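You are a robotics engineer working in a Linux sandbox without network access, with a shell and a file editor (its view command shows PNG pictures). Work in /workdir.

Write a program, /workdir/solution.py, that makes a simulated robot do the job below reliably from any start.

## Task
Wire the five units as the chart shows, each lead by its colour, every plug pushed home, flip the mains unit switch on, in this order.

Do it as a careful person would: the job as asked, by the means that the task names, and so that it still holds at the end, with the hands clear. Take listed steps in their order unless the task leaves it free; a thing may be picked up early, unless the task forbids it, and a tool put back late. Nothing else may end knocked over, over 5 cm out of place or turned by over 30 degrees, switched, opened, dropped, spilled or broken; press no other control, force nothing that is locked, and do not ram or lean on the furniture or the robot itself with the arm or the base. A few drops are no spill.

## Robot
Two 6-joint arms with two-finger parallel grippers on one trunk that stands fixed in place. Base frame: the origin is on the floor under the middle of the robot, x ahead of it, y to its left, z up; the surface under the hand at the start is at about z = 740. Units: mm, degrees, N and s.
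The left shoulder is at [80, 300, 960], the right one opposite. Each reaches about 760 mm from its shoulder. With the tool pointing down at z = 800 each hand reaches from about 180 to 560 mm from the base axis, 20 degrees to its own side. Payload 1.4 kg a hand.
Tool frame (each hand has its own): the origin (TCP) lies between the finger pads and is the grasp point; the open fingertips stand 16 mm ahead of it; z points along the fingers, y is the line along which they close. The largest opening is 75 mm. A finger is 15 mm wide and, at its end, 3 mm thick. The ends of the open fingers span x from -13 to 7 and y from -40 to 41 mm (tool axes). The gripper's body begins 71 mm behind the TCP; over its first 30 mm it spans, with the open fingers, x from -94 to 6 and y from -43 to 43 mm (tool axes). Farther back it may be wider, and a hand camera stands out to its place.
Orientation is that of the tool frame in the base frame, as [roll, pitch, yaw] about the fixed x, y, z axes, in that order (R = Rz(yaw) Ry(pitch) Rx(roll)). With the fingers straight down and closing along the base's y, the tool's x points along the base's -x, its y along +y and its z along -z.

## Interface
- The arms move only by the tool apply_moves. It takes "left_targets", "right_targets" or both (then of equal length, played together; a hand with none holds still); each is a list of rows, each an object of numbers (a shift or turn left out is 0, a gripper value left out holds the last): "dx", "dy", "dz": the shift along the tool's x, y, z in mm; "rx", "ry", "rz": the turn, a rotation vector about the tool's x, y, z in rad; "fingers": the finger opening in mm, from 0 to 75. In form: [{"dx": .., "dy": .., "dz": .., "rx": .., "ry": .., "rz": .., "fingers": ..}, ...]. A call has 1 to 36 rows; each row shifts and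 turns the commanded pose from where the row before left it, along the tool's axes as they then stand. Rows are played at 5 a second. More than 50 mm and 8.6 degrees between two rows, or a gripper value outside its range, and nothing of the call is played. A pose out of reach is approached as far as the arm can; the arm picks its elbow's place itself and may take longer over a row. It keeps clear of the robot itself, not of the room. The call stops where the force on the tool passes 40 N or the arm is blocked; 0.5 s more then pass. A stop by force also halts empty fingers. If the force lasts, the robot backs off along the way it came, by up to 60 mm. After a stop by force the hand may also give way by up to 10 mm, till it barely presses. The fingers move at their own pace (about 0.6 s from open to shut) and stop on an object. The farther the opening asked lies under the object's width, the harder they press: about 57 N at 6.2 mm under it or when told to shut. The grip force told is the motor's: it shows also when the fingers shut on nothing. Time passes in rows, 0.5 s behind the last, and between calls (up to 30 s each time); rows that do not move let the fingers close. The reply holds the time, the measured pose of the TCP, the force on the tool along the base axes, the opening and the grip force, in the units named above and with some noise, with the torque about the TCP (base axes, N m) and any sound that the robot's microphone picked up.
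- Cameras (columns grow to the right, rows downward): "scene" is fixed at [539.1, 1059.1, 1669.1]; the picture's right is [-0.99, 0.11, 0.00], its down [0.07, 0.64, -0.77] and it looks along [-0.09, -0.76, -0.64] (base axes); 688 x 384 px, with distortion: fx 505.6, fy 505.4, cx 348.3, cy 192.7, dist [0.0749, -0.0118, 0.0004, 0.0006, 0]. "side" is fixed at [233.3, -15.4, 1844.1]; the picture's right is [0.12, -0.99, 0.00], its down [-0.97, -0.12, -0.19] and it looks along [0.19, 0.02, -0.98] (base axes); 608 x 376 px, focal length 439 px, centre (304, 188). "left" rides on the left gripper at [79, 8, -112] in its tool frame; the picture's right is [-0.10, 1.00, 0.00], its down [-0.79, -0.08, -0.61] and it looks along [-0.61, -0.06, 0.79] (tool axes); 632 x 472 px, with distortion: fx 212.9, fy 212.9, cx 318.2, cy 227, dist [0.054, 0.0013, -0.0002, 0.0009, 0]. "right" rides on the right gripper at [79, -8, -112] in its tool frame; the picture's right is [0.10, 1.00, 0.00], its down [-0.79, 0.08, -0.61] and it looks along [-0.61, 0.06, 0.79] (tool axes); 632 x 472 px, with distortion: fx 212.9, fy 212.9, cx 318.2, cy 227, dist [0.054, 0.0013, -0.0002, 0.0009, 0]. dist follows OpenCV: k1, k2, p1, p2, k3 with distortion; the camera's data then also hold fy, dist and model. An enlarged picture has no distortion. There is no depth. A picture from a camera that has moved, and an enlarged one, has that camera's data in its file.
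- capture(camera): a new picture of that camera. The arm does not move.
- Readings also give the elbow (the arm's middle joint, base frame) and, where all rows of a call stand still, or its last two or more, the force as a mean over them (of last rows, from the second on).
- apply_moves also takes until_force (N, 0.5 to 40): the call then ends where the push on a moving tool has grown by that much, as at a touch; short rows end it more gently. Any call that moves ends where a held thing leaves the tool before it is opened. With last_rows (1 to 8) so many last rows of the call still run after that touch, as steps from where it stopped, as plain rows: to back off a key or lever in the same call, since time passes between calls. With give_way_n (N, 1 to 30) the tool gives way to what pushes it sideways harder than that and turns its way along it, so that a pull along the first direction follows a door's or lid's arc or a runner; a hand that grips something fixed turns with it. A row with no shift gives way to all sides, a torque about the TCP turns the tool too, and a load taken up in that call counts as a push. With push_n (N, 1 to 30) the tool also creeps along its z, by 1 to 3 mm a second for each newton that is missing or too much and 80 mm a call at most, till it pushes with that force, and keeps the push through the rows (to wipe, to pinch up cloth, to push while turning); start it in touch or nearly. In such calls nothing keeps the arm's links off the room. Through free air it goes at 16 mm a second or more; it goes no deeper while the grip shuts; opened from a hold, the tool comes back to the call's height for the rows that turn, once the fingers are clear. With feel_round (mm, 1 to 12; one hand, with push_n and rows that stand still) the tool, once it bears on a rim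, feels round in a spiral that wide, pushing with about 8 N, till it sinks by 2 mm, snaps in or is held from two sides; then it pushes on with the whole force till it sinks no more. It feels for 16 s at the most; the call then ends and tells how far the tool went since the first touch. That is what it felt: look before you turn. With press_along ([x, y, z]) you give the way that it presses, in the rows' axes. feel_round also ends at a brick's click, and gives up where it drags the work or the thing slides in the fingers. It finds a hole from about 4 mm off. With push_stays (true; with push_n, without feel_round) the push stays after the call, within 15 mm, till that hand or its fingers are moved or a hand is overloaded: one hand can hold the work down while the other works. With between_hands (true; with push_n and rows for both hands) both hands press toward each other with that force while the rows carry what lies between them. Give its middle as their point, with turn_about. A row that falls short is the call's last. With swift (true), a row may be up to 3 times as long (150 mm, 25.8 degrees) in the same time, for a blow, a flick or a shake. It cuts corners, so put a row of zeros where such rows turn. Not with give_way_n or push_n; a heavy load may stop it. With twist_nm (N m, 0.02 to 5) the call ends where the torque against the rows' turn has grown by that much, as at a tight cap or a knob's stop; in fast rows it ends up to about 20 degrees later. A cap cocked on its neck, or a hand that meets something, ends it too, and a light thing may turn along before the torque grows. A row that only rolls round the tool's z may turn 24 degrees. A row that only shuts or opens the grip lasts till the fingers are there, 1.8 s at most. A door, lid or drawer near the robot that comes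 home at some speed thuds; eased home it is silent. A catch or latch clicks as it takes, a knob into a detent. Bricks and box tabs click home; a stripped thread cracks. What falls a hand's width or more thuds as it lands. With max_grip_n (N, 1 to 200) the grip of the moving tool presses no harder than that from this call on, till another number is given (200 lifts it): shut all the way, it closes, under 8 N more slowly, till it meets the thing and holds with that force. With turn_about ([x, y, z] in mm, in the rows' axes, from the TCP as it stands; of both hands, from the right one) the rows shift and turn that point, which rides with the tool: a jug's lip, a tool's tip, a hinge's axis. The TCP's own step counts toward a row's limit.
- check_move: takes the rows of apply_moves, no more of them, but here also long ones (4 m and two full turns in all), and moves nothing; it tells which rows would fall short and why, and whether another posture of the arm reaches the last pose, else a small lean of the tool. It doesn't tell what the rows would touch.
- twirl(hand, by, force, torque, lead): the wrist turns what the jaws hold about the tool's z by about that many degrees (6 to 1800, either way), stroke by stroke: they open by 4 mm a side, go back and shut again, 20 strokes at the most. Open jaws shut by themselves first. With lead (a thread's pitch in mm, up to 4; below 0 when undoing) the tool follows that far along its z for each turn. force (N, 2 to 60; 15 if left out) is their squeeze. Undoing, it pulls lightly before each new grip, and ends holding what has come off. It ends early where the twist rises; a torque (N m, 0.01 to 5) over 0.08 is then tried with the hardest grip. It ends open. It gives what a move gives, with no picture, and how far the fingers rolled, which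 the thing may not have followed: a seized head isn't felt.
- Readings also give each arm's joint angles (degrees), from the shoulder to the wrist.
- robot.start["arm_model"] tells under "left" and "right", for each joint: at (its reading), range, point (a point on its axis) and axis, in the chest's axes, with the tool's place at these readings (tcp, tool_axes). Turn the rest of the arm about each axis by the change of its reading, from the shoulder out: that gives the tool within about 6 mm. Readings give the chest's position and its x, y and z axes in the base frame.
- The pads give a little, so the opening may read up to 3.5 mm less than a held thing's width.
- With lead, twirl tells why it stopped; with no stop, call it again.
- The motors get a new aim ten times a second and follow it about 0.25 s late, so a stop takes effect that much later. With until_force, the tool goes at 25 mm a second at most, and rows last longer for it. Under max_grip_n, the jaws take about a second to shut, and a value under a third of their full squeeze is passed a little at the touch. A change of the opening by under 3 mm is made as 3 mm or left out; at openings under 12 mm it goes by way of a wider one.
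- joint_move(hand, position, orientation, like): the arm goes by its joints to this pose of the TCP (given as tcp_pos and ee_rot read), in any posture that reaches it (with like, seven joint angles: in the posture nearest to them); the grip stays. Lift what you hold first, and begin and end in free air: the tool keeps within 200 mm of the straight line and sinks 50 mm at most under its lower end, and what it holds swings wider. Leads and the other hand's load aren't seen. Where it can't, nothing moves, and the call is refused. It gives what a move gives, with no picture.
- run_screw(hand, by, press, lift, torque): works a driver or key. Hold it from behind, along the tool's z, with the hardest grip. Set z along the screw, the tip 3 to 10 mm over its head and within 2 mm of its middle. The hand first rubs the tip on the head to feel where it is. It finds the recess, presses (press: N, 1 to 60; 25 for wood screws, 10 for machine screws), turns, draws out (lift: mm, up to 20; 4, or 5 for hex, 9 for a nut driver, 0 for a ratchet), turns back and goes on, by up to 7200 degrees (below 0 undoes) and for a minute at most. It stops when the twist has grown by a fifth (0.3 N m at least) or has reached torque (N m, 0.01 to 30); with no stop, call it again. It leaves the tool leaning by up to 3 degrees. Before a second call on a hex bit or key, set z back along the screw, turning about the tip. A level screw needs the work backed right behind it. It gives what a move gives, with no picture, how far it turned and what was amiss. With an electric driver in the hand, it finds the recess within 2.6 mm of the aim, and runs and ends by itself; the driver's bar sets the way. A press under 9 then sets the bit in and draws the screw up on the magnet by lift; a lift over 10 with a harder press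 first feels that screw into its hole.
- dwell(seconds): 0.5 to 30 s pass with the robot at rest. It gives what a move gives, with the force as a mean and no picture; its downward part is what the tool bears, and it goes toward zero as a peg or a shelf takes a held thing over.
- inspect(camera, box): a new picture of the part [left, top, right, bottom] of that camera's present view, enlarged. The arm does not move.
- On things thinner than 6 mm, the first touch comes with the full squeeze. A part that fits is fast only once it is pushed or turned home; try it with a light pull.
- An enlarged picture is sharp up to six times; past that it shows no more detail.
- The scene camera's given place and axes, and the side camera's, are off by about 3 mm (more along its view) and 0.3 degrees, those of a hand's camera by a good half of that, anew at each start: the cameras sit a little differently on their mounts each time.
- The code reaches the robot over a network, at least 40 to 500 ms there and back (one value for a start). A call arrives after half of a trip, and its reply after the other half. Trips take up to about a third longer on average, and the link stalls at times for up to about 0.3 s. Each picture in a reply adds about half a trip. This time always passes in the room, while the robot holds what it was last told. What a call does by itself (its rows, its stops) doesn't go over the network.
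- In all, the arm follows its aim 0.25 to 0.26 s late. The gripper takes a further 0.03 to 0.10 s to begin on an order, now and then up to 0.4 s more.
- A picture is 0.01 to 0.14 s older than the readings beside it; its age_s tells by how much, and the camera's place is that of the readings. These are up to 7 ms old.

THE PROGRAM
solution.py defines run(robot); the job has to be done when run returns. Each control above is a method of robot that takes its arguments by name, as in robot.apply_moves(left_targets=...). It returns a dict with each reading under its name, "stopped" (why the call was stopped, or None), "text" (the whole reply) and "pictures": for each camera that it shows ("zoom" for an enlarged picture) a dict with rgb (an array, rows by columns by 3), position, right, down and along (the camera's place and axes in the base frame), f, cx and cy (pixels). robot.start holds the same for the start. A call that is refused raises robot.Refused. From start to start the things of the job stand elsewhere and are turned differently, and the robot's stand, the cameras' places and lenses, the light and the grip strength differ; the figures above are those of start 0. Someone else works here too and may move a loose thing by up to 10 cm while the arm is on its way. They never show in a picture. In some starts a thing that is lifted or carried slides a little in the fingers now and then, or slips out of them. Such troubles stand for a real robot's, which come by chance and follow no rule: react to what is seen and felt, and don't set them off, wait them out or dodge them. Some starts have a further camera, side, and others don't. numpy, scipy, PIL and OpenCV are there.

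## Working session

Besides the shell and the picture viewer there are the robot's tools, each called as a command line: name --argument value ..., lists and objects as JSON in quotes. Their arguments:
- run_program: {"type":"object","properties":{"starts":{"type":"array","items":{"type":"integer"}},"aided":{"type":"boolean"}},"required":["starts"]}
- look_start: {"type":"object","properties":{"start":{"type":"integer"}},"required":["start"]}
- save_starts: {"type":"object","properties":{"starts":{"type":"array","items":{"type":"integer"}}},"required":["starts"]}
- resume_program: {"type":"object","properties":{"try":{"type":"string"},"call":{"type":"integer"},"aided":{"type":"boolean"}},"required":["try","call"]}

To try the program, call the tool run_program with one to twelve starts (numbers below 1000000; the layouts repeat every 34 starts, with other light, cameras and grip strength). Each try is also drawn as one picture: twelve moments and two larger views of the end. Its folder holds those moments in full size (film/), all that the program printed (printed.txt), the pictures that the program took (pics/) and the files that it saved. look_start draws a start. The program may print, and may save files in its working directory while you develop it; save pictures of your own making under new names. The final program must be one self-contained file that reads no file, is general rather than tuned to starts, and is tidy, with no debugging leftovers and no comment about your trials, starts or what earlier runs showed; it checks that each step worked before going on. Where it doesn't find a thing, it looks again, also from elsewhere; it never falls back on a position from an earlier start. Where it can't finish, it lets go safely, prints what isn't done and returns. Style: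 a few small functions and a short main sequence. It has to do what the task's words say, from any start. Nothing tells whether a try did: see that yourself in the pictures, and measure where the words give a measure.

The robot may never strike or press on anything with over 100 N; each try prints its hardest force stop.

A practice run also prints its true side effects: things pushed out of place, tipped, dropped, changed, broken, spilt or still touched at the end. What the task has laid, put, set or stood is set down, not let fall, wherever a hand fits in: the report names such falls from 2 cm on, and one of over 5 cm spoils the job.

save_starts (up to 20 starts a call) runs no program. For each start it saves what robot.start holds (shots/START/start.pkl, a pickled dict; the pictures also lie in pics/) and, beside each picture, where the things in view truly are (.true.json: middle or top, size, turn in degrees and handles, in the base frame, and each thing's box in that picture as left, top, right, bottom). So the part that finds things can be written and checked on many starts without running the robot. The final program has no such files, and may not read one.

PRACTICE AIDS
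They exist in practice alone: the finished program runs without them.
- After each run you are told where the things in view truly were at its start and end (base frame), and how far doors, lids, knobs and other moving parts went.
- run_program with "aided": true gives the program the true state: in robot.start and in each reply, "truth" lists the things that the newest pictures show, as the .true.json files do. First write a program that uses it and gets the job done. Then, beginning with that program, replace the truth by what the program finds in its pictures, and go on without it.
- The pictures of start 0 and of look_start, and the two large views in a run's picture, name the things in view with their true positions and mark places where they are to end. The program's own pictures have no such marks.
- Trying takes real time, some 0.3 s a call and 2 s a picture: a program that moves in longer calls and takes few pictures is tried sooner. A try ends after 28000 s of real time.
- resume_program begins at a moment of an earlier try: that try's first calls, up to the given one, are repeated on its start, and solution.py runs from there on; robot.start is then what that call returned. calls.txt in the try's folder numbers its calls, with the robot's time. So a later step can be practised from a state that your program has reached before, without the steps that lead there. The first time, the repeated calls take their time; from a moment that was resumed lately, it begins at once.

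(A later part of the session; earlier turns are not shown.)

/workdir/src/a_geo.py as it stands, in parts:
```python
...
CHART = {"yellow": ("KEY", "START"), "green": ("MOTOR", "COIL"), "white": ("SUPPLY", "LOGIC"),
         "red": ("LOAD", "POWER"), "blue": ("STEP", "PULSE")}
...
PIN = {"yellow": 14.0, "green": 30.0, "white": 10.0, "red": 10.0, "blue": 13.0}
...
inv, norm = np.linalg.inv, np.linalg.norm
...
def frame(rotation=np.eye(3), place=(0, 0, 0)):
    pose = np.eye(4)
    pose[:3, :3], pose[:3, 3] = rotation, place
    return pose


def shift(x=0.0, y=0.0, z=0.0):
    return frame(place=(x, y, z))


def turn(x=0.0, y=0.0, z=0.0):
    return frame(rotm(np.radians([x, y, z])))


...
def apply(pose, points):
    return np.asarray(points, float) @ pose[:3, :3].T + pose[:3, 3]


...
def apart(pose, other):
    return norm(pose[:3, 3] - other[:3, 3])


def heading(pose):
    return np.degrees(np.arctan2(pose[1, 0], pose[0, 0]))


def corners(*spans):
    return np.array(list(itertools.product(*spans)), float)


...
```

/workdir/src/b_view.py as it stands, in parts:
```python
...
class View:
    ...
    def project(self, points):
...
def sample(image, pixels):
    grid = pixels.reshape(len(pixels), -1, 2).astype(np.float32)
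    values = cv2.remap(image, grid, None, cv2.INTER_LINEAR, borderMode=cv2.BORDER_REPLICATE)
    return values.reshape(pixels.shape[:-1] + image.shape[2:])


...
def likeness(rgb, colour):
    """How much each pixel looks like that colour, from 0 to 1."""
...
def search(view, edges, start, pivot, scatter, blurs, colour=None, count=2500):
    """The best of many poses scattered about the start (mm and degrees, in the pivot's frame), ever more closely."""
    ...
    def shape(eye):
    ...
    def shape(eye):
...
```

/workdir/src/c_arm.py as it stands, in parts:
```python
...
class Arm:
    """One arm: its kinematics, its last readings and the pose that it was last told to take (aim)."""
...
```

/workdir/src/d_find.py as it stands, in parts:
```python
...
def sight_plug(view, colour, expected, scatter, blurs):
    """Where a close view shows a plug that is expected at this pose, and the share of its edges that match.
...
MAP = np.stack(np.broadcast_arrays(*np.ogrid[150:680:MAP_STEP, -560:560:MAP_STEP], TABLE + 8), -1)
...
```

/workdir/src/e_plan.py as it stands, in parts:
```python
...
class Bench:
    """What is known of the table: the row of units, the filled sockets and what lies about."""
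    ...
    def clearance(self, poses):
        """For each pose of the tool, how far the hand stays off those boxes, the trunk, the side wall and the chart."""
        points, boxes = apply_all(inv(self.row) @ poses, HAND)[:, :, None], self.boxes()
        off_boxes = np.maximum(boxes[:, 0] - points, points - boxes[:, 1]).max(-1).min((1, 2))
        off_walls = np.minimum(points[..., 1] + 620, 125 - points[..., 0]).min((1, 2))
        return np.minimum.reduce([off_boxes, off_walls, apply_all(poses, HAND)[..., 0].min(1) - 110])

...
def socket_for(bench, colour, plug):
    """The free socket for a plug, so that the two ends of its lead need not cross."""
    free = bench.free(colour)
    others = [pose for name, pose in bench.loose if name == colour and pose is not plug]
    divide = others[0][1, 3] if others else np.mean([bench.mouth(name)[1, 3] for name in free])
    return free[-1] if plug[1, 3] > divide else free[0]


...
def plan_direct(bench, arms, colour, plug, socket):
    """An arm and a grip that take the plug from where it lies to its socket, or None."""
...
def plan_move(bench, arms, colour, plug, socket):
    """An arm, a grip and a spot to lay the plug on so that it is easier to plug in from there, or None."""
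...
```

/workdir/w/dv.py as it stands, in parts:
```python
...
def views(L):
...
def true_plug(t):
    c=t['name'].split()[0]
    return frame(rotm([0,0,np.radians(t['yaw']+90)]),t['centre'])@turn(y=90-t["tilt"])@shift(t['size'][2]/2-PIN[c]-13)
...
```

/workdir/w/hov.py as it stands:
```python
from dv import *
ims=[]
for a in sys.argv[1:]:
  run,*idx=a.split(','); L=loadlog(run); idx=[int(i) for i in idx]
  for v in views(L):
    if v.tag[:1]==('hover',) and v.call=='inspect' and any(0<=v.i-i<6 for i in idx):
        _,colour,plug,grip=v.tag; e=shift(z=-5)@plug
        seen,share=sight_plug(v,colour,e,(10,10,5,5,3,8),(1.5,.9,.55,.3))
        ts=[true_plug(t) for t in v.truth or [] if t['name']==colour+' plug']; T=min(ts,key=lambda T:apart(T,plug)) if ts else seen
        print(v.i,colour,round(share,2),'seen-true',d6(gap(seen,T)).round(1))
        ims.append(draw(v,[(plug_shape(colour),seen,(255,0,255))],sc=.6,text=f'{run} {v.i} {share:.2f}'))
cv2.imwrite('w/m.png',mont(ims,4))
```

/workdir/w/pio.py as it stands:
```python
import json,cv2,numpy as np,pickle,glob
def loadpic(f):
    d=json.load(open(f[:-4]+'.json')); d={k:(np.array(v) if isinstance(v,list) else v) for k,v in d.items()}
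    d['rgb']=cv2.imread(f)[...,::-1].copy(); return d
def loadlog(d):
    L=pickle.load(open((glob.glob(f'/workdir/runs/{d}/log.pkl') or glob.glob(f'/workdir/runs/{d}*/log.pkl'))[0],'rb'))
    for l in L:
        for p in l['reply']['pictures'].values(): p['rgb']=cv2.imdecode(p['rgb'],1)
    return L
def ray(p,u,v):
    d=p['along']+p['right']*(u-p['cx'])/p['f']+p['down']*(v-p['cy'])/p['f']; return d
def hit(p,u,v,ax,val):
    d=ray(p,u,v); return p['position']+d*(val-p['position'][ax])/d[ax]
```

View /workdir/w/m.png

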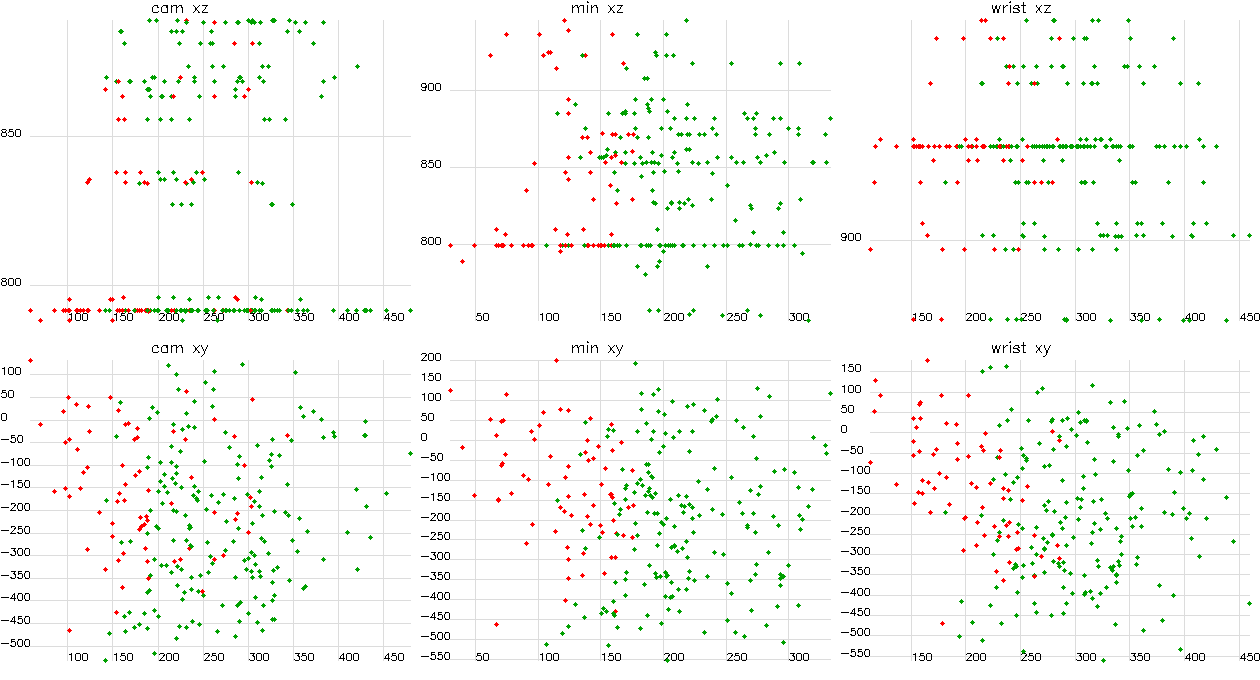

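```bash
cd /workdir; sed -i 's/HAND)\[..., 0\].min(1) - 110/HAND)[..., 0].min(1) - 175/' src/e_plan.py; cat > w/pl.py <<'EOF'
from dv import *
import json,time
class R: pass
def things(s):
    T={}
    for f in glob.glob(f'shots/{s}/pics/*.true.json'):
        d=json.load(open(f)); d=d if isinstance(d,list) else d.get('things',d)
        for t in d: T[t['name'],tuple(t['centre'])]=t
    return list(T.values())
if __name__=='__main__':
  for s in map(int,sys.argv[1:]):
    r=R(); r.start=pickle.load(open(f'shots/{s}/start.pkl','rb')); arms=[Arm(r,'left'),Arm(r,'right')]; T=things(s)
    sw=[t for t in T if 'switch' in t['name']]; row=shift(sw[0]['centre'][0]-45,sw[0]['centre'][1]-8.5,740) if sw else shift(528,40,740)
    b=Bench(row); b.maps={c:np.zeros(MAP.shape[:2],np.float32) for c in CHART}
    for t in T:
        if t['name'].endswith(' plug'):
            c=t['name'].split()[0]; P=true_plug(t); lead=[u for u in T if u['name']==c+' lead']
            if lead and (P[:3,3]-lead[0]['centre'])@P[:3,0]<0: P=frame(P[:3,:3],t['centre'])@turn(z=180)@shift(t['size'][2]/2-PIN[c]-13)
            b.loose.append((c,shift(*P[:2,3],747)@turn(z=heading(P))))
    out=''
    for c,P in b.loose:
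        so=socket_for(b,c,P); d=plan_direct(b,arms,c,P,so); m=None if d else plan_move(b,arms,c,P,so)
        out+='d' if d else 'm' if m else f' [{c} {P[:2,3].round()} {heading(P):.0f} row {(P-row)[:2,3].round()}] '
    print(s,row[:2,3],'' if sw else '?',out,'xmin %.0f near %.0f'%(min(P[0,3] for c,P in b.loose),row[0,3]-max(P[0,3] for c,P in b.loose)),flush=True)
EOF
export OMP_NUM_THREADS=1 OPENBLAS_NUM_THREADS=1; time (python3 w/pl.py $(seq 0 16) > /tmp/a.txt & python3 w/pl.py $(seq 17 33) > /tmp/b.txt; wait); cat /tmp/a.txt /tmp/b.txt
```

```text
0 [528.   40.5]  dddddddmmd xmin 243 near 69
1 [528.   40.5]  ddddmddmmd xmin 275 near 50
2 [528.   40.5]  mmdmdddddd xmin 246 near 35
3 [528.   40.5]  dddmdmdmmm xmin 293 near 28
4 [528.   40.5]  ddddmdddmd xmin 284 near 51
5 [478.   40.5]  ddmmddmmmm xmin 207 near 35
6 [478.  -59.5]  mdddmdmddm xmin 221 near 66
7 [528.   40.5]  dddddd [red [516. -45.] 73 row [-12. -86.]] mmd xmin 271 near 12
8 [478.   40.5]  dddmddmdmd xmin 229 near 45
9 [528.   40.5]  ddddmdddmd xmin 243 near 58
10 [478.   40.5]  mddmdddmmm xmin 204 near 70
11 [528.   40.5]  mddmddddmd xmin 258 near 45
12 [478.   40.5]  ddddmdddmd xmin 297 near 46
13 [478.   -9.5]  mdmdmdmmdm xmin 213 near 43
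14 [528.  -59.5]  mdmmmddddd xmin 276 near 37
15 [478.   40.5]  dddmdddmmm xmin 230 near 53
16 [528.   40.5]  ddddddddmd xmin 272 near 64
17 [528.   40.5]  dddmmddmmm xmin 274 near 51
18 [478.   40.5]  ddmmmddmmd xmin 232 near -26
19 [528.   40.5]  dddmddddmm xmin 324 near 50
20 [478.  -59.5]  mddddddmdm xmin 207 near 45
21 [478.   -9.5]  mdmmddmmdm xmin 227 near 7
22 [528.  -59.5]  ddmddddddd xmin 278 near 34
23 [528.   -9.5]  ddmmdmdddm xmin 298 near -48
24 [528.   40.5]  dddmddmmmd xmin 271 near 45
25 [528.   40.5]  dddmddddmd xmin 241 near 50
26 [528.   40.5]  ddmmmddmmd xmin 272 near 45
27 [478.  -59.5]  mdddmmmmdm xmin 228 near 27
28 [478.  -59.5]  mdddmddmdm xmin 214 near 72
29 [528.   40.5]  dddddddddd xmin 271 near 50
30 [528.   40.5]  dddmdddmmd xmin 234 near 77
31 [478.   -9.5]  ddddddddmm xmin 206 near 87
32 [528.   40.5]  mdddddddmm xmin 253 near 83
33 [528.  -59.5]  mddmdddddm xmin 242 near 18
real	0m4.872s
user	0m9.184s
sys	0m0.218s
```

```bash
cd /workdir; python3 - <<'EOF'
import re,glob,numpy as np
np.set_printoptions(precision=1,suppress=True)
A=[]
for f in glob.glob('runs/016*/printed.txt'):
    for l in open(f):
        if ' held ' in l: A.append([float(x) for x in re.search(r'\[(.*)\]',l)[1].split()])
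A=np.array(A); print(len(A),A.mean(0),A.std(0),A.min(0),A.max(0))
EOF
grep -h -A9 " knob " runs/016_start0/printed.txt | cut -c1-200 | head; grep -n -B3 -A8 "push 27 -26" runs/016_start3/printed.txt | cut -c1-220; python3 - <<'EOF'
import sys; sys.path.insert(0,'/workdir/w')
from dv import *
L=loadlog('016_start3')
for i in range(130,136): print(i,L[i]['tag'],L[i]['reply']['stopped'],L[i]['reply'].get('right_ft_force'),L[i]['reply']['text'][:0])
EOF
```

```text
37 [-0.4 -0.3 -0.7  2.2 -0.2 -0. ] [2.2 1.2 1.6 9.8 2.4 0.6] [-5.7 -3.8 -5.4 -6.9 -4.9 -1. ] [ 3.3  1.7  2.7 42.7  8.   1.9]
408 t739 knob 0.61 11.046381 9.036240493897788 [ 7.72 -3.12 -7.44 -0.16  1.54 -2.32]
410 t748 knob grip [ 2.51 -1.97  1.37 -0.43 -0.51 -0.22] 11.3
411 t750    5 6.12928121320161 [-1.1 -7.4  0.4 -0.5 -0.  -1.4] [0.4 3.5 1.7]  None
412 t752    10 19.259234067867165 [ -2.1 -21.8   1.3  -1.3  -0.5  -2.3] [-1.4  7.6 -1.9]  None
419 t761 knob 0.6 11.091272 -7.049275054313065 [ 8.26 -2.61 -7.41 -0.3   1.58 -2.31]
All plugs are home and the switch is on.
real 933
50-130 t250   feel 13 14.9 [18.2  0.8  6.8  0.2 -1.   0.2] [-15.8   0.1   3.2] 
51-131 t253   push 18 -3.1 [ 0.7 -0.4  0.6 -0.  -0.1  0.1] [-15.7  -0.3   3.5] [-0.04, 0.3, 0.05]  
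52-132 t256   push 23 -3.0 [ 0.8 -0.7  0.9  0.3  0.1  0.5] [-15.   -1.2   1.5] [-0.01, 0.25, -0.05]  
53:133 t258   push 27 -26.7 [-26.7  -2.8 -14.4  -0.4   6.7   0.8] [-4.4 -0.9 -1.7] [0.01, -0.1, 0.04]  and): the arm was blocked; the comm
54-134 t261   push 30 -15.3 [-15.3  -1.9  -0.4   0.1   2.8   0.9] [-5.3 -0.1  0.7] [-0.02, 0.0, -0.07]  hand): the arm was blocked; the com
55-135 t264   push 30 -14.8 [-14.8  -2.8   3.3   0.1   1.3   1.2] [-3.9 -0.1  1.3] [0.0, 0.18, -0.06]  hand): the arm was blocked; the com
56-136 t266   push 32 -12.3 [-12.3  -4.7  11.7   0.3  -0.2   1.7] [-4.9 -0.1  0.9] [-0.02, -0.03, -0.01]  hand): the arm was blocked; the com
57-140 t269 fit 0.71 0.94 tip [11.7 -0.7 17.7  0.6 -0.5  2.7] dheld [ 0.2 -0.4 -0.2  0.2 -0.9 -0.1] [([490.0, -257.0, 793.0], 92.0, 86)]
58-140 t269 NO SNAP
59-150 t282 survey  y(378,164|-100 1.54 !-4,-0,0|-178) ~y(464,310|-150 0.99) g(510,-82|90 1.46 !-11,-22,0|-170) ~g(464,-268|160 1.40) w(408,174|-40 1.59) w(382,408|50 1.55) ~w(246,-550|-60 1.44) r(376,-54|70 1.58) r(288,
60-150 t282 == white [408. 174.] -40 LOGIC left [  0. -40.   0.] 
61-154 t292 hover 0.83 [ 2.36 -2.52  8.04 -4.05 -0.33  2.05]
130 ('feel',) None [-15.8, 0.1, 3.2] 
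131 ('push',) None [-15.7, -0.3, 3.5] 
132 ('push',) None [-15.0, -1.2, 1.5] 
133 ('push',) stopped in row 7 (right hand): the arm was blocked; the commanded pose is now the measured one [-4.4, -0.9, -1.7] 
134 ('push',) stopped in row 10 (right hand): the arm was blocked; the commanded pose is now the measured one [-5.3, -0.1, 0.7] 
135 ('push',) stopped in row 10 (right hand): the arm was blocked; the commanded pose is now the measured one [-3.9, -0.1, 1.3] 
```

```bash
cd /workdir; cat > w/t.py <<'EOF'
from dv import *
out=[]
for run in ('016_start0','016_start1','016_start2','016_start3'):
  L=loadlog(run); last=None
  for v in views(L):
    if v.tag[:1]==('hover',) and v.call=='inspect':
        _,colour,plug,grip=v.tag; e=shift(z=-5)@plug
        if last is not None and apart(last,plug)<3: continue
        last=plug
        seen,share=sight_plug(v,colour,e,(12,12,5,5,3,8),(1.5,.9,.55,.3))
        if share<.6: continue
        s=np.sign(apply(inv(seen),v.eye)[0]); like=likeness(v.rgb,colour)
        f=lambda s:sample(like,v.project(apply(seen,corners(s*np.arange(16,29,2.),(-1,0,1),[0])))[None]).reshape(-1,3).mean(1)
        out.append('%s %d %s near=%s %.2f far %.2f'%(run[-1],v.i,colour[0],'boot' if s<0 else 'PIN',f(s).mean(),f(-s).mean()))
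print(' | '.join(out))
EOF
python3 w/t.py
```

```text
0 17 y near=boot 0.94 far 0.86 | 0 52 y near=boot 0.91 far 0.86 | 0 86 g near=boot 0.92 far 0.76 | 0 124 g near=boot 0.87 far 0.88 | 0 158 w near=boot 0.89 far 0.78 | 0 190 w near=boot 0.80 far 0.86 | 0 225 r near=boot 0.95 far 0.86 | 0 258 r near=boot 0.95 far 0.72 | 0 290 b near=boot 0.91 far 0.57 | 0 324 b near=boot 0.93 far 0.29 | 0 342 b near=boot 1.00 far 0.71 | 0 364 b near=boot 1.00 far 1.00 | 1 17 y near=boot 0.84 far 0.86 | 1 51 y near=boot 0.91 far 0.94 | 1 84 g near=boot 0.82 far 1.00 | 1 120 g near=boot 0.95 far 0.82 | 1 156 w near=boot 0.87 far 0.86 | 1 190 w near=boot 0.90 far 0.81 | 1 224 b near=boot 0.93 far 0.71 | 1 272 b near=boot 0.98 far 0.86 | 1 305 r near=boot 0.91 far 0.36 | 1 322 b near=boot 0.98 far 0.84 | 1 355 r near=boot 0.90 far 0.71 | 1 391 r near=boot 0.95 far 0.86 | 2 17 y near=boot 0.75 far 0.77 | 2 50 y near=boot 0.74 far 1.00 | 2 84 w near=boot 0.91 far 1.00 | 2 117 w near=boot 0.53 far 0.85 | 2 149 r near=boot 0.95 far 0.76 | 2 184 r near=boot 0.94 far 0.84 | 2 246 r near=boot 1.00 far 0.85 | 2 260 r near=boot 0.00 far 0.95 | 3 37 w near=boot 0.79 far 0.83 | 3 67 y near=boot 0.78 far 0.78 | 3 84 y near=boot 1.00 far 0.86 | 3 116 g near=boot 0.00 far 0.95 | 3 154 w near=boot 0.36 far 0.86 | 3 187 w near=PIN 0.25 far 0.89 | 3 204 w near=boot 0.59 far 0.93 | 3 235 y near=boot 0.98 far 0.27 | 3 306 b near=boot 0.92 far 0.14 | 3 323 b near=boot 1.00 far 0.74 | 3 357 r near=boot 0.90 far 0.93 | 3 419 r near=boot 1.00 far 0.86 | 3 452 g near=PIN 0.00 far 0.95 | 3 469 g near=boot 0.73 far 0.71 | 3 507 r near=PIN 0.00 far 1.00 | 3 523 r near=PIN 0.00 far 0.94
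```

```bash
cd /workdir; python3 w/hov.py 016_start3,113,150,184,201 016_start2,114,80 016_start0,186,155
```

```text
116 green 0.88 seen-true [ -0.3   2.2  -0.9  -2.1  -3.1 177.5]
154 white 0.82 seen-true [ 0.3 -5.4  8.1 -4.2 -0.4  3.1]
187 white 0.82 seen-true [ -0.9  -5.5   2.5   3.6 -13.8   5. ]
204 white 0.82 seen-true [ 5.3 -0.9 -2.7 -2.9 -8.8  4.7]
84 white 0.91 seen-true [  3.6 -15.6   7.7  -0.3  -4.8  -1. ]
117 white 0.91 seen-true [ 1.8 -6.8  4.8  2.2 -2.3 -2.5]
158 white 0.9 seen-true [-2.8 -2.  -6.3 -0.8  2.  -0.1]
190 white 0.78 seen-true [ 1.1  0.1 -7.2  1.6 -4.   0. ]
```

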